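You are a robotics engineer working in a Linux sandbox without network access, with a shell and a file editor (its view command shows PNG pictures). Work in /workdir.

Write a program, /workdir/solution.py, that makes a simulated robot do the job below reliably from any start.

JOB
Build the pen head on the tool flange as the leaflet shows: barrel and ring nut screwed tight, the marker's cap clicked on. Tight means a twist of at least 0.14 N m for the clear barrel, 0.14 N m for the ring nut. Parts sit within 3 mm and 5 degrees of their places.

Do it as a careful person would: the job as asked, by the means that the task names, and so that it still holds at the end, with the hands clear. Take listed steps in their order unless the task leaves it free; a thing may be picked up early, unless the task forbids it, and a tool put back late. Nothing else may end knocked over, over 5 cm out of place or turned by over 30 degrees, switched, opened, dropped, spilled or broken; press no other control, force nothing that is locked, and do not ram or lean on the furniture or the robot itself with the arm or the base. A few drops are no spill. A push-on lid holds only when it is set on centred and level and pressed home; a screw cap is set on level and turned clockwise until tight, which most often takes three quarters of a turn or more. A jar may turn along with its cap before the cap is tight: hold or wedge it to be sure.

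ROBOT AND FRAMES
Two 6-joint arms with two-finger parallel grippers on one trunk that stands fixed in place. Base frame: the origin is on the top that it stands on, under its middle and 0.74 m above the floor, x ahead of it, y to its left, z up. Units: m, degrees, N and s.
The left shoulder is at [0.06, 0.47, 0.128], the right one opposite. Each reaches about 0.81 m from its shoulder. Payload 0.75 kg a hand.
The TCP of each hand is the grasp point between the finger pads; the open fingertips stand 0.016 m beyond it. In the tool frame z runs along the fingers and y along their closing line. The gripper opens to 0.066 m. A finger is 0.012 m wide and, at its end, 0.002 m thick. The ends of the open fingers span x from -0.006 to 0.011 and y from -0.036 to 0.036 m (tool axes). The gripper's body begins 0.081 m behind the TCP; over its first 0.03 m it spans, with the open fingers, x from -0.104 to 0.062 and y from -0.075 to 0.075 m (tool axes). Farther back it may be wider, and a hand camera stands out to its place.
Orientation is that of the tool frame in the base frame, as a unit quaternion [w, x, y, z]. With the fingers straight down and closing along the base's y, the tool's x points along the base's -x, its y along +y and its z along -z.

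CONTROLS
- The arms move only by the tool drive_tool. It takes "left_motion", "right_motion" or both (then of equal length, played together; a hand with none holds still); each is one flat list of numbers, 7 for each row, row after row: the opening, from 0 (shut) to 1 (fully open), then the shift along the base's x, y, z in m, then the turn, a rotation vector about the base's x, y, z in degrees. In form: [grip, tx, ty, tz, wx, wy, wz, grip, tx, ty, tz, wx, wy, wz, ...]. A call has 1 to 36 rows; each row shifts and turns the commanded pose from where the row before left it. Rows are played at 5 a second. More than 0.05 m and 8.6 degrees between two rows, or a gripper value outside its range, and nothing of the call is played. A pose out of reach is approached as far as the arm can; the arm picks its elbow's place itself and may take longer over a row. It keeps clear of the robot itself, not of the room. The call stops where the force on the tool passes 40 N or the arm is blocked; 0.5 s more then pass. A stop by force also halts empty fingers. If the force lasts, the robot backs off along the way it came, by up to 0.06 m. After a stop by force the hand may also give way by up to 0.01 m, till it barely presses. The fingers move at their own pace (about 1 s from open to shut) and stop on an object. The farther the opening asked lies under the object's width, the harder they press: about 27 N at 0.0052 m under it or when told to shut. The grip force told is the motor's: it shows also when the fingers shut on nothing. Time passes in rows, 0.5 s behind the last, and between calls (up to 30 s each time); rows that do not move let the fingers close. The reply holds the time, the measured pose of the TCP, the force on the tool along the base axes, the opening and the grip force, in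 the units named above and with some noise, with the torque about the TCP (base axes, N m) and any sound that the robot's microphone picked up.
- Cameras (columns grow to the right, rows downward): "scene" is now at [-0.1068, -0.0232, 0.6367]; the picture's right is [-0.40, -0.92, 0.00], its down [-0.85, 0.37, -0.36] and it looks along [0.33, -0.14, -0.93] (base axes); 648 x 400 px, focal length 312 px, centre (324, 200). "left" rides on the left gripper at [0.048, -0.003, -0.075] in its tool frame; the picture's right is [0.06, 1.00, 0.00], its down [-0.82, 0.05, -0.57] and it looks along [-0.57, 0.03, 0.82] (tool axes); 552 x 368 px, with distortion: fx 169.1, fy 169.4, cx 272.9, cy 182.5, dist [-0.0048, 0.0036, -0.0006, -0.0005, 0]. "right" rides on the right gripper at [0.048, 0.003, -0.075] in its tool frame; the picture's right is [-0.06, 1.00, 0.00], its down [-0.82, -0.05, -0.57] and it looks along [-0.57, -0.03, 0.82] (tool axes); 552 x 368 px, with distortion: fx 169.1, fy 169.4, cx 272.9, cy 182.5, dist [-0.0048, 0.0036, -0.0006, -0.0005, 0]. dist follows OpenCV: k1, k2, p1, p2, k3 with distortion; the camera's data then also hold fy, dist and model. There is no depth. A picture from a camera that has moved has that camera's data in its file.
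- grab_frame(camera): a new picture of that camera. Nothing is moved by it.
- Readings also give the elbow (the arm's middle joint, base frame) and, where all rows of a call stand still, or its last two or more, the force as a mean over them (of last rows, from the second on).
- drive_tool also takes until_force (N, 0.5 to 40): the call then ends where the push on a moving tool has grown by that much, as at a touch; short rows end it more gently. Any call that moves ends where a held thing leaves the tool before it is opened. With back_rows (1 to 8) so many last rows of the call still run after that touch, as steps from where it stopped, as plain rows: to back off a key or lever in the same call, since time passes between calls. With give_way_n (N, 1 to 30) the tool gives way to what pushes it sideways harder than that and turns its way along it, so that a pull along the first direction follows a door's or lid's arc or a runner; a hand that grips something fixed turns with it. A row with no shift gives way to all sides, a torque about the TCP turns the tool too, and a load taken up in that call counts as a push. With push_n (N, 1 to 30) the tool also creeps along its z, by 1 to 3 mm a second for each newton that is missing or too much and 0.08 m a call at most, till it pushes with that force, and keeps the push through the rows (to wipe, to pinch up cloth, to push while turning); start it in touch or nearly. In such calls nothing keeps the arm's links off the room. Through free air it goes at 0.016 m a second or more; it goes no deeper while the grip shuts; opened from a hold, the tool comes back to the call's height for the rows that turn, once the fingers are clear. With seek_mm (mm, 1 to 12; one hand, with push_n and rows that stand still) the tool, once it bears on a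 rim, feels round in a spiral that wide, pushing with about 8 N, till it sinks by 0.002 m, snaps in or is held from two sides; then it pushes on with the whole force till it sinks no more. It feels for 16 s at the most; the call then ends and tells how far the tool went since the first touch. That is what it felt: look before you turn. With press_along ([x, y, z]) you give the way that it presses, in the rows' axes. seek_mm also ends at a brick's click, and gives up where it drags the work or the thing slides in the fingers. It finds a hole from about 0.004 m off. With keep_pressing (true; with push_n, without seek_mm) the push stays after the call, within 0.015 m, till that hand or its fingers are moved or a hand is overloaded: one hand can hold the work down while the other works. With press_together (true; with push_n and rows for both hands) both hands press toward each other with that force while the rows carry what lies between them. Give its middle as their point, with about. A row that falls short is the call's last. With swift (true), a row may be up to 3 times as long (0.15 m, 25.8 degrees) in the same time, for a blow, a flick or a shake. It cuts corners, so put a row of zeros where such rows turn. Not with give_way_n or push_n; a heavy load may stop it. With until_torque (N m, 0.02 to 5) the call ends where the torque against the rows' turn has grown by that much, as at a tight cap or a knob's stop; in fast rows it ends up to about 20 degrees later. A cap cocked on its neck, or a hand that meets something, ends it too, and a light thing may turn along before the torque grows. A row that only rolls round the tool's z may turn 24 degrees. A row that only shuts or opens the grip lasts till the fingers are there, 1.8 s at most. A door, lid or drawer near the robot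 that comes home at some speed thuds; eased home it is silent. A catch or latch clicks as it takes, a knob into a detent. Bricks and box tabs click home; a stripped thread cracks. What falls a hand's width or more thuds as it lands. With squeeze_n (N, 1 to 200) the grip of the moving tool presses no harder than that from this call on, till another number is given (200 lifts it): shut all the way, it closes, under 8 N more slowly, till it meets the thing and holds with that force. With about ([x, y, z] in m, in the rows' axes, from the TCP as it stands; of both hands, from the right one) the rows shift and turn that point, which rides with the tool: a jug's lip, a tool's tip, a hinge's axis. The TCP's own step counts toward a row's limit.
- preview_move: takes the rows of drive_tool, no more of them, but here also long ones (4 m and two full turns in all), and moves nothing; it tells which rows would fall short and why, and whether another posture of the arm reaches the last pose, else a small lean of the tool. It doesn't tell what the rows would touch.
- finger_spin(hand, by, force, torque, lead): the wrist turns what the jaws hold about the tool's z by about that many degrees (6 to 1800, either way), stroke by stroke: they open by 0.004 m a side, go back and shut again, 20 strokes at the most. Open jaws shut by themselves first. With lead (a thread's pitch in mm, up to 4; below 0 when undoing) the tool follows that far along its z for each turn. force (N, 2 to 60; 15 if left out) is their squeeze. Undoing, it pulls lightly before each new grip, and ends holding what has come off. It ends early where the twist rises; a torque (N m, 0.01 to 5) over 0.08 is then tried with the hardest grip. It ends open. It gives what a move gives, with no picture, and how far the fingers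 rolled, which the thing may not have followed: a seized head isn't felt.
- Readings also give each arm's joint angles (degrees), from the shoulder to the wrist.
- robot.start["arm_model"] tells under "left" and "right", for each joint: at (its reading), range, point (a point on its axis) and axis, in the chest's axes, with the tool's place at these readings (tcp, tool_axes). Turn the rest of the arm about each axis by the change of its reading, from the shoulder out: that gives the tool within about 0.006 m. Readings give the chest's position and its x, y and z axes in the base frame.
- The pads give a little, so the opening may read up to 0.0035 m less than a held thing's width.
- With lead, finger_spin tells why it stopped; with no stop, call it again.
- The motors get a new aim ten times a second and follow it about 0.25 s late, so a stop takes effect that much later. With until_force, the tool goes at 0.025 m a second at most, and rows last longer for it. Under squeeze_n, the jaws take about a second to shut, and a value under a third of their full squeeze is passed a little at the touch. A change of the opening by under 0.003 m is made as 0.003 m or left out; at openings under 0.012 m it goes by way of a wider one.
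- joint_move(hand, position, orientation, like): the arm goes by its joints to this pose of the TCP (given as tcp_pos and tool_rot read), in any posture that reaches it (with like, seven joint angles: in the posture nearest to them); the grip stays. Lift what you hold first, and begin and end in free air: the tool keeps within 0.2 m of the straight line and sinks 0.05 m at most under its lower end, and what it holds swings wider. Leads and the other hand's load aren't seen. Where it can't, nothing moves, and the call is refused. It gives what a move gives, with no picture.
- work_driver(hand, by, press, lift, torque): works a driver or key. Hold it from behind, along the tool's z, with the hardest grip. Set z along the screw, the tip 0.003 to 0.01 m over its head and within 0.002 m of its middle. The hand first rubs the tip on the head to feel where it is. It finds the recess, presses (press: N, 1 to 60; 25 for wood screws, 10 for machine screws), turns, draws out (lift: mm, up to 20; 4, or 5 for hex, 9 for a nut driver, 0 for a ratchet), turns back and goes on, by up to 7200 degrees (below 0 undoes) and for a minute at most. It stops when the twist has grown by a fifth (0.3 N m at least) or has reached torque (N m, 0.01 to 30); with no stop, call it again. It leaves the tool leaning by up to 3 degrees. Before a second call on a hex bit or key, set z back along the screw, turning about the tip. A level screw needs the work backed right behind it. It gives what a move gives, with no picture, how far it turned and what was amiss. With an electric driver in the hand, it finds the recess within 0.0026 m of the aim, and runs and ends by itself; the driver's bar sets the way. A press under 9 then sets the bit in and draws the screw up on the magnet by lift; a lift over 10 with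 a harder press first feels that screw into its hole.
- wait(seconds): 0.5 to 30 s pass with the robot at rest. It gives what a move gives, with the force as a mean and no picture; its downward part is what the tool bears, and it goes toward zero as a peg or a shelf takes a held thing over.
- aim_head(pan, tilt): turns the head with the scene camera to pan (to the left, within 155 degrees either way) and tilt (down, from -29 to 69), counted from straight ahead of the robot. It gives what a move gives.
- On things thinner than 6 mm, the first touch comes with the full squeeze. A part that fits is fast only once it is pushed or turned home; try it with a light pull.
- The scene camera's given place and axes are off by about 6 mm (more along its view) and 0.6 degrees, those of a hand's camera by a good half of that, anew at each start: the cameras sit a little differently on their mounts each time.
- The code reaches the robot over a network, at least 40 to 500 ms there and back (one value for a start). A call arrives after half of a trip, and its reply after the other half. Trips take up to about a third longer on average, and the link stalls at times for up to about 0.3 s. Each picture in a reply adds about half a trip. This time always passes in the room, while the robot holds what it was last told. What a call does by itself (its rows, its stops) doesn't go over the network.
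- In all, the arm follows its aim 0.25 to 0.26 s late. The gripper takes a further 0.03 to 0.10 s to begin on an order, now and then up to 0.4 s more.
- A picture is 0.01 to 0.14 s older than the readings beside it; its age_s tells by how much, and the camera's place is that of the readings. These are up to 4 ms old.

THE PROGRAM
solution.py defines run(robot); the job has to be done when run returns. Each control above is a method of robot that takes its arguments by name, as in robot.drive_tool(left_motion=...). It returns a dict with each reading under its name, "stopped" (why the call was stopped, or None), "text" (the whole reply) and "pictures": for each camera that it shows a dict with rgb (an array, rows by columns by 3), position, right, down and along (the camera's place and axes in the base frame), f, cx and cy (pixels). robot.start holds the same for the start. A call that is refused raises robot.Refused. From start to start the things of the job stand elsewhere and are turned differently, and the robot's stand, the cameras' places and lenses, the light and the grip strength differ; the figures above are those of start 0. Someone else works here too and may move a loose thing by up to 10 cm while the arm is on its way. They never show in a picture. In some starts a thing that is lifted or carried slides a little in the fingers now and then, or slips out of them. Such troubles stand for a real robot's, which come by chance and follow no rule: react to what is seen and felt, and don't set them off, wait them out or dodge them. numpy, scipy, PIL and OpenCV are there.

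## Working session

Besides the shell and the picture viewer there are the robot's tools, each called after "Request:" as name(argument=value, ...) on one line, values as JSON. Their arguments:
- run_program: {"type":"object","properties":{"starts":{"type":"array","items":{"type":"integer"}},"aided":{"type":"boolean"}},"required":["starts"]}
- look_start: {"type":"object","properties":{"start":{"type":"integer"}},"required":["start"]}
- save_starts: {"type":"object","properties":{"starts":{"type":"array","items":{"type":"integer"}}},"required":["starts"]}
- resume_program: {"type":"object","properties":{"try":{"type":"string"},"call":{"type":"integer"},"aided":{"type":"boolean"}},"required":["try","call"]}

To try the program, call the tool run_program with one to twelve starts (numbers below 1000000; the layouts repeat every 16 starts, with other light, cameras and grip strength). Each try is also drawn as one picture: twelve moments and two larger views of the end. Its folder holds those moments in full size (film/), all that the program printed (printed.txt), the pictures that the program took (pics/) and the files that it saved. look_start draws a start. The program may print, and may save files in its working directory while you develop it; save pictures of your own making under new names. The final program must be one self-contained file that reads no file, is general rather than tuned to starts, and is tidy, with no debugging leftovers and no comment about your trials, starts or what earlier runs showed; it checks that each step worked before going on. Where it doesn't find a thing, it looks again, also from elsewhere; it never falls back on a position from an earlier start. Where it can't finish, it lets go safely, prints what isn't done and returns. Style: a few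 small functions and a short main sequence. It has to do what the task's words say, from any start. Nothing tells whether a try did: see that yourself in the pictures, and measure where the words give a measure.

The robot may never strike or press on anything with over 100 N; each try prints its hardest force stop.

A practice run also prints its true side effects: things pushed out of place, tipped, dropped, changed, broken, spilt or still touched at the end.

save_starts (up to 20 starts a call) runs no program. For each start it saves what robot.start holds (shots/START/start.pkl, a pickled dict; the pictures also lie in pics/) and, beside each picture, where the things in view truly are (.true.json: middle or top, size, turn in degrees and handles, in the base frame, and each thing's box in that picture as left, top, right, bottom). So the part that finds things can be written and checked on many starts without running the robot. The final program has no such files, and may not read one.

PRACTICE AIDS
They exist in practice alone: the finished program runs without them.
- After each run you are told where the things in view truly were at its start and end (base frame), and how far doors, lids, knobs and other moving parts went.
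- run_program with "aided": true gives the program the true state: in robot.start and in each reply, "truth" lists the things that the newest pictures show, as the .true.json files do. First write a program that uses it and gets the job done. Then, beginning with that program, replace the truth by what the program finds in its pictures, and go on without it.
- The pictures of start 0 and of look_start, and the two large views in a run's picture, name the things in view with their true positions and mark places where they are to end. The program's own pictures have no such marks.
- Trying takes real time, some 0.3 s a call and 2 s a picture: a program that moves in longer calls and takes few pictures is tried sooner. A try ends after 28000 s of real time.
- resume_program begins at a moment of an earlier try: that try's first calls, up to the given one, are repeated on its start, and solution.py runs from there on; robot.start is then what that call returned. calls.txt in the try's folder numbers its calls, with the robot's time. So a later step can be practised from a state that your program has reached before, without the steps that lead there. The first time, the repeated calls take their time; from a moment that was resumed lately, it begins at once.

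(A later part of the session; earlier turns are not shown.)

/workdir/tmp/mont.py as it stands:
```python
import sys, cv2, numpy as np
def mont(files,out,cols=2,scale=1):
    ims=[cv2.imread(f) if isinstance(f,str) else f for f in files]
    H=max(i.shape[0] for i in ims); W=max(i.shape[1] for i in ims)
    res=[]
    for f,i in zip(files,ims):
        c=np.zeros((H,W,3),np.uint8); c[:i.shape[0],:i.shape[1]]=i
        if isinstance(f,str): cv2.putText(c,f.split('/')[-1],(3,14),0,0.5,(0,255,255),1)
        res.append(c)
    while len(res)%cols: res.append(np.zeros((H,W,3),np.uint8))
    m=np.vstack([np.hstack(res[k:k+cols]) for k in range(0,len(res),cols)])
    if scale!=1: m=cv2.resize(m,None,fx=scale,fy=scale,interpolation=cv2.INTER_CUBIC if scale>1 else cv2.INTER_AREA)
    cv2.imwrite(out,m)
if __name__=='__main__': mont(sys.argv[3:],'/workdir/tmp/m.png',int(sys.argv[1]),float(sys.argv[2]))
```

```bash
cd /workdir; ls; cat build.sh; wc -l src/*.py dbg.py; cat solution.py; ls runs | tail -30
```

```text
__pycache__
build.sh
dbg.py
dev0.py
old
pen.py
pics
runs
shots
solution.py
src
start0
tmp
vis0.py
cd /workdir; cat src/*.py > pen.py
   84 src/a_base.py
  174 src/b_arm.py
   48 src/c_shapes.py
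  248 src/d_vision.py
   88 src/d_zparts.py
   49 src/e_calib.py
  154 src/f_bench.py
  178 src/g_hands.py
  233 src/h_build.py
  170 dbg.py
 1426 total
import sys; sys.path.insert(0,'/workdir')
import dbg
def run(robot): dbg.full(robot,lenient=True)
004_start4
005_start3
006_start3
007_start3
008_start12
009_start12
010_start12
011_start12
012_start12
013_start12
014_start12
015_start12
016_start12
017_start12
018_start0
018_start1
019_start0
019_start1
019_start2
019_start3
020_start0
020_start1
020_start10
020_start3
020_start4
020_start5
020_start6
020_start7
020_start8
020_start9
```

```bash
cd /workdir; cat src/a_base.py src/b_arm.py src/c_shapes.py
```

```text
import itertools

import cv2
import numpy as np
from scipy.optimize import least_squares
from scipy.spatial import ConvexHull
from scipy.spatial.transform import Rotation

MM = 0.001
DEG = np.pi / 180
UP = np.array([0.0, 0.0, 1.0])


class Trouble(Exception):
    """A step did not work out."""


def pairs(items):
    return zip(items, items[1:])


# ---------------------------------------------------------------- frames

def frame(rot=np.eye(3), pos=(0, 0, 0)):
    pose = np.eye(4)
    pose[:3, :3], pose[:3, 3] = rot, pos
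    return pose


def turn(vector):
    return cv2.Rodrigues(np.array(vector, float))[0]


def turn_between(new, old):
    return Rotation.from_matrix(new[:3, :3] @ old[:3, :3].T).as_rotvec()


def apply(pose, points):
    return np.asarray(points) @ pose[:3, :3].T + pose[:3, 3]


def inverse(pose):
    return frame(pose[:3, :3].T, -pose[:3, :3].T @ pose[:3, 3])


def unit(vectors):
    vectors = np.asarray(vectors, float)
    return vectors / (np.linalg.norm(vectors, axis=-1, keepdims=True) + 1e-12)


def moved(pose, shift=(0, 0, 0), rotation=(0, 0, 0), about=None):
    """The pose turned about a point (its own origin if none is given), then shifted."""
    about = pose[:3, 3] if about is None else about
    rot = turn(rotation)
    return frame(rot @ pose[:3, :3], rot @ (pose[:3, 3] - about) + about + shift)


def swing(old, new):
    """The shortest turn that takes one direction into another."""
    axis = np.cross(unit(old), unit(new))
    return unit(axis) * np.arctan2(np.linalg.norm(axis), unit(old) @ unit(new))


def angle(a, b):
    return np.linalg.norm(swing(a, b))


def along(pos, axis=UP):
    """A frame at pos whose z is the axis."""
    return frame(turn(swing(UP, axis)), pos)


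def heading(yaw):
    return np.array([np.cos(yaw), np.sin(yaw), 0.0])


def hand_pose(pos, yaw, pitch=0.0):
    """Fingers down with the camera on the side of yaw; pitch leans the wrist toward that side."""
    x = heading(yaw)
    return frame(np.c_[x, np.cross(-UP, x), -UP] @ turn([0, -pitch, 0]), pos)


def pose_gap(new, old):
    return np.r_[new[:3, 3] - old[:3, 3], turn_between(new, old)]


# ---------------------------------------------------------------- arms

FULL_OPENING = 66 * MM
FRICTION_BAND = np.array([0.3, 0.65, 0.35, 0, 0, 0]) * DEG


class Arm:
    """One arm: kinematics with calibrated joint offsets, and moves that servo on the readings."""

    def __init__(self, robot, name):
        self.robot, self.name = robot, name
        model = robot.start['arm_model'][name]
        self.joints = [i for i, axis in enumerate(model['axis']) if any(axis)]
        chest = np.array(robot.start['chest position'])
        self.axes = unit(np.array(model['axis'])[self.joints])
        self.points = np.array(model['point'])[self.joints] + chest
        self.zero = np.array(model['at'])[self.joints] * DEG
        self.limits = np.array(model['range'])[self.joints] * DEG
        self.tool = frame(Rotation.from_matrix(np.array(model['tool_axes']).T).as_matrix(), model['tcp'] + chest)
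        self.shoulder = self.points[1]
        self.side = np.sign(self.shoulder[1])
        self.offsets = np.zeros(6)
        self.lag = np.zeros(6)
        self.grip = 1.0
        self.twin = self.load = self.hold = None
        self.heard = ''
        self.take(robot.start)
        self.mount = inverse(self.pose) @ camera_pose(robot.start['pictures'][name])

    def forward(self, q):
        """The tool's pose and the Jacobian at these joint angles."""
        pose, axes, points = np.eye(4), [], []
        for axis, point, change in zip(self.axes, self.points, q - self.zero):
            axes.append(pose[:3, :3] @ axis)
            points.append(apply(pose, point))
            rot = turn(axis * change)
            pose = pose @ frame(rot, point - rot @ point)
        pose = pose @ self.tool
        return pose, np.vstack([np.cross(axes, pose[:3, 3] - points).T, np.transpose(axes)])

    def solve(self, goal, q, rounds=40):
        """Joint angles near q that give the pose, and whether they do."""
        for _ in range(rounds):
            pose, jacobian = self.forward(q)
            gap = pose_gap(goal, pose)
            if np.abs(gap).max() < 2e-5:
                break
            step = np.linalg.solve(jacobian.T @ jacobian + 1e-5 * np.eye(6), jacobian.T @ gap)
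            q = q + step / max(1.0, np.abs(step).max() / 0.5)
        return q, np.abs(gap).max() < MM

    def posture(self, goal, margin=3 * DEG):
        """The readings at which the hand is truly at the goal, elbow up and wrist unflipped; None if out of reach."""
        wrist = apply(goal, [0, 0, -0.2]) - self.shoulder
        ahead = self.points[4] - self.shoulder
        bearing = np.arctan2(wrist[1], wrist[0]) - np.arctan2(ahead[1], ahead[0])
        seed = np.array([self.zero[0] + bearing * self.axes[0][2], 0, 110 * DEG, 0, 60 * DEG, 0])
        seed[5] = -turn_between(self.forward(seed)[0], goal) @ self.forward(seed)[1][3:, 5]
        q, solved = self.solve(goal, seed)
        if q[4] < 0:
            q = q + [0, 0, 0, np.pi, -2 * q[4], np.pi]
        q = (q - self.offsets + np.pi) % (2 * np.pi) - np.pi
        inside = np.all((q > self.limits[:, 0] + margin) & (q < self.limits[:, 1] - margin))
        return q if solved and inside and q[2] > 15 * DEG else None

    def forearm(self, pose):
        """Points roughly along the forearm."""
        wrist = apply(pose, [0, 0, -0.2])
        return np.linspace(wrist, np.r_[self.shoulder[:2], max(wrist[2], 0.38)], 10)

    def can(self, goal):
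        """Whether the hand reaches a pose with the wrist well bent."""
        q = self.posture(goal, 8 * DEG)
        return q is not None and q[4] > 15 * DEG

    def take(self, reply):
        w, x, y, z = reply[self.name + '_tool_rot']
        read = frame(Rotation.from_quat([x, y, z, w]).as_matrix(), reply[self.name + '_tcp_pos'])
        self.q = self.solve(read, np.array(reply[self.name + '_joint angles'])[self.joints] * DEG, 4)[0]
        self.width, self.torque = reply[self.name + '_grip_width'], reply[self.name + '_moment'][2]
        self.heard += str(reply.get('heard', ''))
        self.reply = reply
        if self.load and self.width < self.load.waist / 2:
            part, self.load = self.load, None
            part.known = False
            raise Trouble(f'the {part.name} slipped out of the fingers')

    @property
    def pose(self):
        return self.forward(self.q + self.offsets)[0]

    def roll(self, q):
        """How far the last joint is turned clockwise, seen from behind the fingers."""
        return q[5] * np.sign(self.axes[5] @ self.tool[:3, 2])

    def drive(self, steps, **options):
        """Play rows of shift and turn (radians) at the present grip."""
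        rows = [[self.grip, *step[:3], *np.degrees(step[3:])] for step in np.array(steps, float)]
        for first in range(0, len(rows), 36):
            motion = np.ravel(rows[first:first + 36]).tolist()
            reply = self.robot.drive_tool(**{self.name + '_motion': motion}, **options)
            self.take(reply)
            self.twin.take(reply)
            if reply['stopped']:
                break
        return reply

    def way(self, start, end, stride):
        """Poses between two postures: along a straight line, turning as the joints would."""
        begin, finish = self.forward(start)[0][:3, 3], self.forward(end)[0][:3, 3]
        rows = int(np.linalg.norm(finish - begin) / stride) + 1
        while True:
            poses = [frame(self.forward(start + (end - start) * t)[0][:3, :3], begin + (finish - begin) * t)
                     for t in np.linspace(0, 1, rows + 1)]
            if max(np.linalg.norm(turn_between(b, a)) for a, b in pairs(poses)) < 8 * DEG:
                return poses
            rows += 1 + rows // 4

    def move(self, *goals, stride=0.03, **options):
        """Go through true poses, straight from each to the next."""
        postures = [self.q, *map(self.posture, goals)]
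        if any(q is None for q in postures):
            raise Trouble(f'the {self.name} hand cannot reach {goals[-1][:3, 3].round(3)}')
        poses = [self.forward(self.q)[0]] + [pose for a, b in pairs(postures) for pose in self.way(a, b, stride)[1:]]
        reply = self.drive([pose_gap(b, a) for a, b in pairs(poses)] + [np.zeros(6)] * 2, **options)
        self.lag = np.clip(self.lag + self.q - postures[0], -FRICTION_BAND, FRICTION_BAND)
        return reply

    def nudge(self, gap, **options):
        """A small move that also takes up the friction of joints that turn back. The wrist, which moves in
        jerks, is left alone while the hand's direction is good enough."""
        jacobian = self.forward(self.q + self.offsets)[1]
        if np.linalg.norm(gap[3:]) < 0.8 * DEG and np.linalg.norm(gap[:3]) < 3 * MM:
            wanted = np.r_[np.linalg.solve(jacobian[:3, :3], gap[:3]), 0, 0, 0]
        else:
            wanted = np.linalg.solve(jacobian.T @ jacobian + 1e-5 * np.eye(6), jacobian.T @ gap)
        slack = np.sign(wanted) * FRICTION_BAND - self.lag
        order = wanted + 0.6 * slack * np.minimum(np.abs(wanted) / (0.2 * DEG), 1)
        before = self.q
        step = pose_gap(self.forward(before + order)[0], self.forward(before)[0])
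        rows = int(max(np.linalg.norm(step[:3]) / (6 * MM), np.linalg.norm(step[3:]) / (3 * DEG))) + 1
        reply = self.drive([step / rows] * rows, **options)
        went = self.q - before
        self.lag = np.clip(self.lag + order + 2 * went * (np.abs(went) > 0.1 * DEG), -FRICTION_BAND, FRICTION_BAND)
        return reply

    def settle(self, goal, within=1 * MM, tries=10):
        """Nudge until the hand is at a true pose; height counts half."""
        for _ in range(tries):
            gap = pose_gap(goal, self.pose)
            if np.linalg.norm(gap[:3] * [1, 1, 0.5]) < within and np.linalg.norm(gap[3:]) < DEG:
                return True
            self.nudge(gap)
        return False

    def putting(self, place, axis=UP):
        """The pose of the hand that puts the lower end of its load at a place, along an axis."""
        load = self.pose @ self.hold
        return moved(self.pose, place - load[:3, 3], swing(load[:3, 2], axis), about=load[:3, 3])

    def look(self):
        picture = self.robot.grab_frame(camera=self.name)['pictures'][self.name]
        return View(picture, self.pose @ self.mount, self)

    def open_to(self, width, **options):
        self.grip = float(np.clip(width / FULL_OPENING, 0, 1))
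        return self.drive(np.zeros((2, 6)), **options)


def camera_pose(picture):
    axes = np.c_[picture['right'], picture['down'], picture['along']]
    return frame(Rotation.from_matrix(axes).as_matrix(), picture['position'])


# ---------------------------------------------------------------- shapes

class Solid:
    """A convex piece of a thing, from its corners in mm. Without a material it only hides what is behind it."""

    def __init__(self, corners, material=None):
        self.corners, self.material = np.array(corners, float) * MM, material
        self.faces = np.unique(ConvexHull(self.corners).equations.round(8), axis=0)


def lathe(material, *rings, at=(0, 0), sides=32):
    """A round solid from (radius, height) pairs."""
    around = np.arange(sides) * 2 * np.pi / sides
    return Solid([(at[0] + r * np.cos(a), at[1] + r * np.sin(a), z) for r, z in rings for a in around], material)


def rod(material, radius, low, high, **where):
    return lathe(material, (radius, low), (radius, high), **where)


def block(material, xs, ys, zs):
    return Solid(list(itertools.product(xs, ys, zs)), material)


def taper(material, *sections):
    """A solid from rectangular sections: (x range, y range, z)."""
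    return Solid([(x, y, z) for xs, ys, z in sections for x in xs for y in ys], material)


def fingers(width):
    sections = (((-2.5, 8.8), (-0.3, 2), 17.5), ((-17, 27.5), (5.5, 24), -44), ((-18, 23), (6, 25), -80))
    return [taper(None, *[(xs, side * (np.array(ys) + width / MM / 2), z) for xs, ys, z in sections]) for side in (1, -1)]


PALM = [block(None, (-24, 26), (-75, 75), (-103, -80)), rod(None, 40, -225, -103, sides=8),
        block(None, (-106, -30), (-26, 26), (-138, -92)), block(None, (25, 62), (-10, 10), (-92, -68))]
FLANGE = [block('blue', (-45, 45), (-50, 50), (0, 12.2)), rod(None, 31, 12.2, 21.8), rod('metal', 31.1, 21.8, 22, sides=48),
          *[rod('metal', 4.1, 15, 15.2, at=at, sides=16) for at in itertools.product((-36, 36), (-41, 41))],
          rod('brass', 9.9, 22, 33.5), rod(None, 5.5, 33.5, 52)]
STAND = [block('black', (-20, 20), (-53, 53), (0, 40)), block(None, (-11, 11), (-75, 75), (0, 6))]
LEAFLET = [taper('white', ((0, 2), (-212, 212), 0), ((151, 153), (-212, 212), 265)),
           taper(None, ((4, 195), (-208, 208), 0), ((152, 156), (-208, 208), 262))]
WALL = [block(None, (435, 500), (-700, 700), (0, 700))]
TRUNK = [rod(None, 52, 0, 45, sides=12), rod(None, 42, 45, 95, sides=12),
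         taper(None, ((-22, 24), (-22, 22), 70), ((-240, -195), (-22, 22), 600)),
         *[rod(None, radius, 0, height, at=(60, y), sides=12) for y in (-470, 470) for radius, height in ((103, 22), (70, 150))]]
```

```bash
cd /workdir; cat src/d_vision.py src/d_zparts.py src/e_calib.py
```

```text
# ---------------------------------------------------------------- seeing

TABLE_COLOUR = np.array([132.0, 148.0, 130.0])

# For each material, the mix of red, green and blue in which it stands out; with none, any change of colour counts.
CONTRAST = {
    'blue': (-1.0, 0.0, 0.0), 'metal': (1.0, 0.0, 0.0), 'brass': (1.0, 0.0, -1.0), 'orange': (0.8, -0.8, 0.0),
    'white': (0.6, 0.0, 0.4), 'black': (-0.3, -0.4, -0.3), 'purple': (0.5, -1.0, 0.5), 'teal': (-1.0, 1.0, 0.0),
    'clear': (-0.5, -0.5, 1.0), 'steel': (0.0, 0.0, 0.0), 'hole': (0.0, 0.0, 0.0),
}


class Body:
    """Something with a pose, and with how sure that pose is: mm along and degrees about its own axes."""

    def __init__(self, solids, pose, shift=0.0, tilt=0.0):
        self.solids = solids
        self.believe(pose, shift, tilt)

    def believe(self, pose, shift=0.0, tilt=0.0):
        self.pose = self.prior = pose
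        self.doubt = np.r_[np.broadcast_to(shift, 3) * MM, np.broadcast_to(tilt, 3) * DEG] + 1e-6
        return self

    @property
    def place(self):
        return self.pose[:3, 3]

    @property
    def axis(self):
        return self.pose[:3, 2]

    def at(self, height):
        return self.place + self.axis * height


class View(Body):
    """A picture, balanced on the table's green, and its camera."""

    def __init__(self, picture, pose, arm=None):
        super().__init__([], pose)
        self.arm = arm
        self.focal = np.array([picture['f'], picture.get('fy', picture['f'])])
        self.centre = np.array([picture['cx'], picture['cy']])
        self.lens = np.array(picture.get('dist', np.zeros(5)), float)
        rgb = picture['rgb'].astype(np.float32)
        self.image = cv2.GaussianBlur(rgb * (TABLE_COLOUR / table_colour(rgb)).astype(np.float32), (0, 0), 0.7)
        self.fingers = [] if arm is None else [Body(fingers(arm.width), arm.pose)]

    def project(self, points):
        local = (points - self.place) @ self.pose[:3, :3]
        x, y = np.moveaxis(local[..., :2] / np.maximum(local[..., 2:], 5 * MM), -1, 0)
        k1, k2, p1, p2, _ = self.lens
        r2 = np.minimum(x * x + y * y, 5)
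        radial = 1 + k1 * r2 + k2 * r2 * r2
        bent = [x * radial + 2 * p1 * x * y + p2 * (r2 + 2 * x * x), y * radial + p1 * (r2 + 2 * y * y) + 2 * p2 * x * y]
        return np.stack(bent, -1) * self.focal + self.centre

    def rays(self, pixels):
        flat = ((np.asarray(pixels, float) - self.centre) / self.focal).reshape(-1, 1, 2)
        flat = cv2.undistortPoints(flat, np.eye(3), self.lens)[:, 0]
        return (np.c_[flat, np.ones(len(flat))] @ self.pose[:3, :3].T).reshape(*np.shape(pixels)[:-1], 3)

    def on_level(self, pixels, height):
        rays = self.rays(pixels)
        return self.place + rays * (height - self.place[2]) / rays[..., 2:]

    def flow(self, points):
        """Pixels moved per metre that each point moves, as 2 by 3 matrices."""
        return np.stack([self.project(points + d) - self.project(points) for d in np.eye(3) * 1e-5], -1) / 1e-5

    def inside(self, pixels, margin=3):
        return np.all((pixels > margin) & (pixels < np.array(self.image.shape[1::-1]) - 1 - margin), axis=-1)


def table_colour(rgb):
    small = cv2.resize(rgb, None, fx=0.25, fy=0.25, interpolation=cv2.INTER_AREA).reshape(-1, 3) + 1
    red, green, blue = np.log(small).T
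    usable = (small[:, 1] > 60) & (small[:, 1] < 250) & (np.abs(red - blue) < 0.35)
    greenness = np.where(usable, green - (red + blue) / 2, -1)
    return np.median(small[greenness >= np.percentile(greenness, 95)], axis=0)


def sample(image, pixels):
    pixels = pixels.astype(np.float32)
    return cv2.remap(image, pixels[..., 0], pixels[..., 1], cv2.INTER_LINEAR, borderMode=cv2.BORDER_REPLICATE)


def likeness(colours, material):
    """From 0 to 1, how much these colours look like a material."""
    def ramp(value, none, full):
        return np.clip((value - none) / (full - none), 0, 1)

    level = colours.mean(-1) + 8
    red, blue = (colours[..., 0] - colours[..., 1]) / level, (colours[..., 2] - colours[..., 1]) / level
    grey = ramp(red + blue, -0.21, -0.09) * ramp(np.abs(red) + np.abs(blue), 0.35, 0.2)
    return {
        'orange': ramp(red, 0.4, 0.65) * ramp(blue, 0, -0.2), 'brass': ramp(blue, -0.22, -0.42) * ramp(red, 0.65, 0.48),
        'purple': ramp(red, 0.08, 0.25) * ramp(blue, 0.15, 0.4), 'teal': ramp(red, -0.22, -0.38) * ramp(level, 50, 80),
        'white': grey * ramp(level, 130, 160), 'steel': grey * ramp(level, 40, 70),
        'clear': ramp(blue - red, 0.02, 0.08) * ramp(level, 80, 105), 'black': ramp(level, 110, 75), 'hole': level / -45,
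    }[material]


def first_hit(view, pixels, bodies, through=('clear',)):
    """For each pixel, the solid that is seen there, or None."""
    rays = view.rays(pixels)
    nearest, seen = np.full(len(rays), np.inf), np.full(len(rays), None)
    for body in bodies:
        eye, local = apply(inverse(body.pose), view.place), rays @ body.pose[:3, :3]
        for solid in body.solids:
            if solid.material in through:
                continue
            corners = apply(body.pose, solid.corners)
            box, behind = view.project(corners), ((corners - view.place) @ view.axis).min() < 0.01
            near = np.flatnonzero(behind | np.all((pixels > box.min(0) - 2) & (pixels < box.max(0) + 2), axis=1))
            slope = local[near] @ solid.faces[:, :3].T + 1e-12
            reach = -(solid.faces[:, :3] @ eye + solid.faces[:, 3]) / slope
            enter, leave = np.where(slope < 0, reach, 0).max(1), np.where(slope > 0, reach, np.inf).min(1)
            hit = (0 < enter) & (enter < leave) & (enter < nearest[near])
            nearest[near[hit]], seen[near[hit]] = enter[hit], solid
    return seen


class Outline:
    """Points on the visible borders of a body's solids in one view, with their outward normals in the picture."""

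    def __init__(self, view, body, scene, through=('clear',)):
        self.view, self.body = view, body
        points, normals, owners = [], [], []
        for solid in body.solids:
            if solid.material in (None, *through):
                continue
            pixels = view.project(apply(body.pose, solid.corners))
            ring = cv2.convexHull(pixels.astype(np.float32), returnPoints=False)[:, 0]
            ring = np.r_[ring, ring[0]]
            sides = np.diff(pixels[ring], axis=0)
            marks = np.r_[0, np.cumsum(np.linalg.norm(sides, axis=1))]
            stops = np.linspace(0, marks[-1], int(np.clip(marks[-1] / 2, 8, 160)), endpoint=False) + 0.1
            points.append(np.transpose([np.interp(stops, marks, c) for c in solid.corners[ring].T]))
            normals.append(unit(sides[np.clip(np.searchsorted(marks, stops) - 1, 0, len(sides) - 1)]) @ [[0, -1], [1, 0]])
            owners += [solid] * len(stops)
        points, normals = np.vstack(points), np.vstack(normals)
        pixels = view.project(apply(body.pose, points))
        flanks = np.r_[pixels - 0.5 * normals, pixels + 2 * normals]
        inner, outer = np.split(first_hit(view, flanks, scene + view.fingers, through), 2)
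        keep = view.inside(pixels) & [a is s and (b is None or b.material != s.material)
                                      for s, a, b in zip(owners, inner, outer)]
        self.points, self.normals = points[keep], normals[keep]
        self.materials = np.array([s.material for s in owners])[keep]
        self.mix = np.array([CONTRAST[s.material] for s in owners], np.float32)[keep]

    @property
    def world(self):
        return apply(self.body.pose, self.points)

    def shades(self, pixels, outside):
        """How much each point's material stands out at these pixels (one row of them a point) from the outside."""
        change = sample(self.view.image, pixels) - sample(self.view.image, outside)
        any_change = 50 * np.tanh(np.linalg.norm(change - 0.6 * change.mean(-1, keepdims=True), axis=-1) / 50)
        return np.where(self.mix.any(1, keepdims=True), np.einsum('nkc,nc->nk', change, self.mix), any_change)

    def find_edges(self, reach):
        """Look along the normals for the nearest strong fall of contrast."""
        pixels = self.view.project(self.world)
        steps = np.arange(-reach - 1, reach + 1.1, 0.25)
        across = pixels[:, None] + self.normals[:, None] * steps[:, None]
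        shades = self.shades(across, across[:, -1:])
        fall, steps = shades[:, :-4] - shades[:, 4:], steps[2:-2]
        best = np.argmax(fall * np.exp(-0.5 * (steps / reach) ** 2), axis=1)
        strength = fall[np.arange(len(best)), best]
        weights = np.maximum(fall - 0.6 * strength[:, None], 0) * (np.abs(steps - steps[best, None]) < 1.6) + 1e-9
        self.edges = pixels + self.normals * ((weights @ steps) / weights.sum(1))[:, None]
        self.trust = np.clip((strength - 2) / 6, 0, 1)

    def misses(self):
        return np.sum((self.view.project(self.world) - self.edges) * self.normals, axis=1)

    def flanks(self, shifts, inward, outward):
        """Pixels just inside and just outside each point, for each of many shifts of the body."""
        pixels = self.view.project(self.world)[:, None] + np.einsum('nij,kj->nki', self.view.flow(self.world), shifts)
        return pixels - inward * self.normals[:, None], pixels + outward * self.normals[:, None]

    def response(self, shifts):
        """The summed edge strength for each shift."""
        return np.clip(self.shades(*self.flanks(shifts, 1.5, 1.5)) / 25, -0.5, 1).sum(0)

    def match(self, shifts):
        """For each shift, how far each material's colour is inside its outline and not outside. One material scores
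        up to 1; each further one adds to that if it is there and takes away if it is not."""
        inner, outer = (sample(self.view.image, pixels) for pixels in self.flanks(shifts, 1.3, 2))
        score = 0.3
        for material in set(self.materials):
            own = self.materials == material
            gain = np.clip(likeness(inner[own], material) - likeness(outer[own], material), -1, 1)
            score += gain.sum(0) / (own.sum() + 1) - 0.3
        return score


def outlines(views, bodies, scene):
    found = [Outline(view, body, scene) for view in views for body in bodies]
    return [outline for outline in found if len(outline.points)]


def lattice(spans, step):
    return np.array(list(itertools.product(*[np.arange(-(s // step), s // step + 1) * step for s in spans]))) * MM


def slide(views, body, others, spans, step):
    """Shift a body to where its outline meets the strongest edges; spans and step in mm, along the base's axes."""
    grid, seen = lattice(spans, step), outlines(views, [body], [body, *others])
    if seen:
        body.pose = moved(body.pose, grid[np.argmax(sum(outline.response(grid) for outline in seen))])


def fit(views, bodies, others=(), reaches=(4, 3, 2, 1.5, 1.5)):
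    """Adjust cameras and bodies, each within its doubt, until outlines lie on edges. Each body gets its support:
    the share of its outline that does."""
    movers = [*views, *bodies]
    slot = {mover: slice(6 * i, 6 * i + 6) for i, mover in enumerate(movers)}
    for reach in reaches:
        seen = outlines(views, bodies, [*bodies, *others])
        for outline in seen:
            outline.find_edges(reach)
        for _ in range(3):
            normal, pull = np.zeros((6 * len(movers),) * 2), np.zeros(6 * len(movers))
            for mover in movers:
                own = np.kron(np.eye(2), mover.prior[:3, :3].T) / mover.doubt[:, None]
                normal[slot[mover], slot[mover]] = own.T @ own
                pull[slot[mover]] = own.T @ own @ pose_gap(mover.prior, mover.pose)
            for outline in seen:
                world, misses = outline.world, outline.misses()
                slope = np.einsum('ni,nij->nj', outline.normals, outline.view.flow(world))
                rows = np.zeros((len(world), len(pull)))
                for mover, sign in ((outline.body, 1), (outline.view, -1)):
                    rows[:, slot[mover]] = sign * np.c_[slope, np.cross(world - mover.place, slope)]
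                weights = 2 * outline.trust / (1 + (4 * misses / reach) ** 2)
                normal += rows.T @ (rows * weights[:, None])
                pull -= rows.T @ (weights * misses)
            change = np.linalg.solve(normal, pull)
            for mover in movers:
                mover.pose = moved(mover.pose, *np.split(change[slot[mover]], 2))
    for body in bodies:
        hits = [outline.trust * (np.abs(outline.misses()) < 0.8) for outline in seen if outline.body is body]
        body.support = np.concatenate(hits).mean() if sum(map(len, hits)) >= 8 else 0.0
    return seen


# ---------------------------------------------------------------- finding things

class Part(Body):
    """A loose round part; its origin is the middle of its lower end. Sizes are given in mm.

    colour, mark: its most telling material and how far up that is. waist: how thick it is where it is held.
    pinch: how far up the fingertips go. gates: the heights at which its lower end passes over or into something
    on its way down. rest: the height at which it then stops. seat: its height once it is screwed or pressed home."""

    def __init__(self, name, solids, colour, mark, waist, pinch, gates, rest, seat=None):
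        super().__init__(solids, frame())
        self.name, self.colour, self.gates = name, colour, np.array(gates) * MM
        self.mark, self.waist, self.pinch, self.rest, self.seat = np.array([mark, waist, pinch, rest, seat or rest]) * MM
        self.corners = np.vstack([solid.corners for solid in solids])
        self.length, self.radius = self.corners[:, 2].max(), self.corners[:, 1].max()
        self.known, self.ruled_out = False, []

    def rests(self):
        """The poses in which it may rest on the bench, with its mark over the origin."""
        lean = -2 * DEG * (self.length > 0.09 and self.radius > 0.015)
        lying = [heading(yaw) + lean * UP for yaw in np.arange(0, 360, 6 if self.length > 0.05 else 20) * DEG]
        poses = [frame(), frame(turn([np.pi, 0, 0]))] + [along((0, 0, 0), axis) for axis in lying]
        return [moved(pose, -pose[:3, 2] * self.mark * [1, 1, 0] - UP * apply(pose, self.corners)[:, 2].min()) for pose in poses]


def make_parts():
    """The parts, in the order of the leaflet."""
    return [
        Part('spring', [rod('steel', 8.1, 0, 24)],
             'steel', mark=12, waist=16.5, pinch=12, gates=[52], rest=32),
        Part('plunger', [lathe('brass', (9.6, 0), (10.4, 1), (10.4, 24)), rod('hole', 7.2, 24, 24.1)],
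             'brass', mark=12, waist=21, pinch=12, gates=[56], rest=56),
        Part('barrel', [rod('black', 18, 0, 16), rod('clear', 12.5, 16, 88), rod('brass', 15, 88, 100)],
             'brass', mark=94, waist=30, pinch=82, gates=[80, 33], rest=26.5, seat=22),
        Part('marker', [lathe('black', (5, 0), (6.2, 15.4)), rod(None, 6.3, 15.4, 19.6), rod('teal', 6.3, 19.6, 58.7),
                        rod(None, 6.3, 58.7, 62.6), lathe('black', (6.3, 62.6), (6.3, 90), (5.4, 105), (2.8, 119.5)),
                        lathe('purple', (2.3, 119.5), (1.8, 124), (0.7, 128))],
             'teal', mark=39, waist=13, pinch=72, gates=[122, 80], rest=62),
        Part('bush', [rod('white', 11, 0, 8), rod('white', 14.5, 8, 16), rod('hole', 7.3, 16, 16.1), rod('hole', 7.3, -0.1, 0)],
             'white', mark=14, waist=29, pinch=10.5, gates=[190, 122], rest=114),
        Part('nut', [rod('orange', 20.1, 0, 20), rod('hole', 9.2, 20, 20.1), rod('hole', 15.5, -0.1, 0)],
             'orange', mark=16, waist=40, pinch=9, gates=[190, 130], rest=119, seat=114.5),
        Part('cap', [lathe('purple', (7.4, 0), (7, 43), (5.8, 46)), block('purple', (6, 9.4), (-2, 2), (7, 42))],
             'purple', mark=23, waist=15, pinch=24, gates=[190], rest=157, seat=156),
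    ]


def find_fixture(view, solids, middle, spans, others):
    """Something that stands on the bench nearly square to the robot."""
    tries = [Body(solids, frame(turn(UP * yaw * DEG), middle)) for yaw in (0, -4, 4)]
    for body in tries:
        slide([view], body, others, spans, 3)
        fit([view], [body.believe(body.pose, (10, 10, 0), (0, 0, 5))], others)
    return max(tries, key=lambda body: body.support)


def patches(view, part, others, count):
    """The pixels where the part's colour stands out most as a patch of its size, on the free bench."""
    grid = lattice((260, 480, 0), 2).reshape(261, 481, 3) + [0.16, 0, min(part.mark, part.radius)]
    pixels, steep = view.project(grid), unit(grid - view.place)[..., 2] < -0.6
    seen = likeness(sample(view.image, pixels), part.colour) * (view.inside(pixels) & steep)
    if seen.any():
        seen[seen > 0] *= np.equal(first_hit(view, pixels[seen > 0], others + view.fingers, through=()), None)
    core, wide = (cv2.GaussianBlur(seen, (0, 0), k * part.radius / (2 * MM)) for k in (0.8, 2))
    score = core - 1.5 * wide
    peaks = (score > 0.02) & (score == cv2.dilate(score, np.ones((11, 11))))
    return pixels[peaks][np.argsort(-score[peaks])][:count]


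def rate(view, part, pose, others, span=4):
    """How well the part matches the picture near a pose, and the pose where it matches best."""
    body, shifts = Body(part.solids, pose), lattice((span, span, 0), 1)
    outline = Outline(view, body, [body, *others], through=())
    if len(outline.points) < 6:
        return 0.0, pose
    scores = outline.match(shifts)
    return scores.max(), moved(pose, shifts[scores.argmax()])


def spot(view, part, others, count=4):
    """Where and how the part may be resting on the bench: (score, pose) pairs, best first."""
    found = []
    for pixel in patches(view, part, others, count):
        poses = [moved(rest, view.on_level(pixel, apply(rest, UP * part.mark)[2]) * [1, 1, 0]) for rest in part.rests()]
        found.append(max((rate(view, part, pose, others) for pose in poses), key=lambda pair: pair[0]))
    return sorted(found, key=lambda pair: -pair[0])


# ---------------------------------------------------------------- calibration

def sight_flange(view, flange, span):
    """The true pose of a hand's camera, from the flange in its picture."""
    guess = Body(FLANGE, flange.pose)
    slide([view], guess, [], (span, span, 0), 2)
    view.believe(moved(view.pose, rotation=swing(guess.place - view.place, flange.place - view.place)), 20, 8)
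    fit([view], [flange.believe(flange.pose)], reaches=(7, 6, 4, 3, 2, 1.5, 1.5))
    return flange.support > 0.6


def adjust_arms(sightings, flange, first_mounts):
    """Joint offsets, camera mounts and the flange's place that explain where the cameras were seen to be."""
    arms, rough = list(first_mounts), flange.pose

    def use(x):
        for arm, own in zip(arms, x[3:].reshape(-1, 12)):
            arm.offsets, arm.mount = own[:6], moved(first_mounts[arm], own[6:9], own[9:])
        flange.believe(moved(rough, (x[0], x[1], 0), x[2] * UP))

    def errors(x):
        use(x)
        gaps = [pose_gap(arm.forward(q + arm.offsets)[0] @ arm.mount @ seen, flange.pose) for arm, q, seen in sightings]
        return np.r_[np.ravel(gaps / np.r_[[0.4 * MM] * 3, 0.3 * DEG, 0.3 * DEG, 0.15 * DEG]), x / doubt]

    of_arm = np.r_[[0.5 * DEG] * 3, [2.5 * DEG] * 3, [3.5 * MM] * 3, [0.4 * DEG] * 3]
    doubt = np.r_[8 * MM, 8 * MM, 2 * DEG, np.tile(of_arm, len(arms))]
    use(least_squares(errors, np.zeros(len(doubt)), x_scale=doubt, loss='soft_l1', f_scale=2).x)


# Sideways offset from the flange, height, yaw and pitch of the calibration views.
SIGHTS = [(0.08, 0.20, 90, 0), (0.0, 0.17, 135, 0), (0.0, 0.14, 180, 0), (0.03, 0.12, 90, 0),
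          (0.12, 0.17, 90, 30), (0.17, 0.19, 90, 5)]


def calibrate(arms, flange):
    sightings, first_mounts = [], {arm: arm.mount for arm in arms}
    for arm in arms:
        for aside, height, yaw, pitch in SIGHTS:
            arm.move(hand_pose(flange.place + [0, arm.side * aside, height], arm.side * yaw * DEG, pitch * DEG))
            view = arm.look()
            if sight_flange(view, flange, 12 if arm.offsets.any() else 50):
                sightings.append((arm, arm.q, inverse(view.pose) @ flange.pose))
                adjust_arms(sightings, flange, first_mounts)
        arm.move(hand_pose(flange.place + [0, arm.side * 0.17, 0.25], arm.side * 90 * DEG))
        arm.move(hand_pose([0.17, arm.side * 0.33, 0.28], arm.side * 140 * DEG))
    return sightings
```

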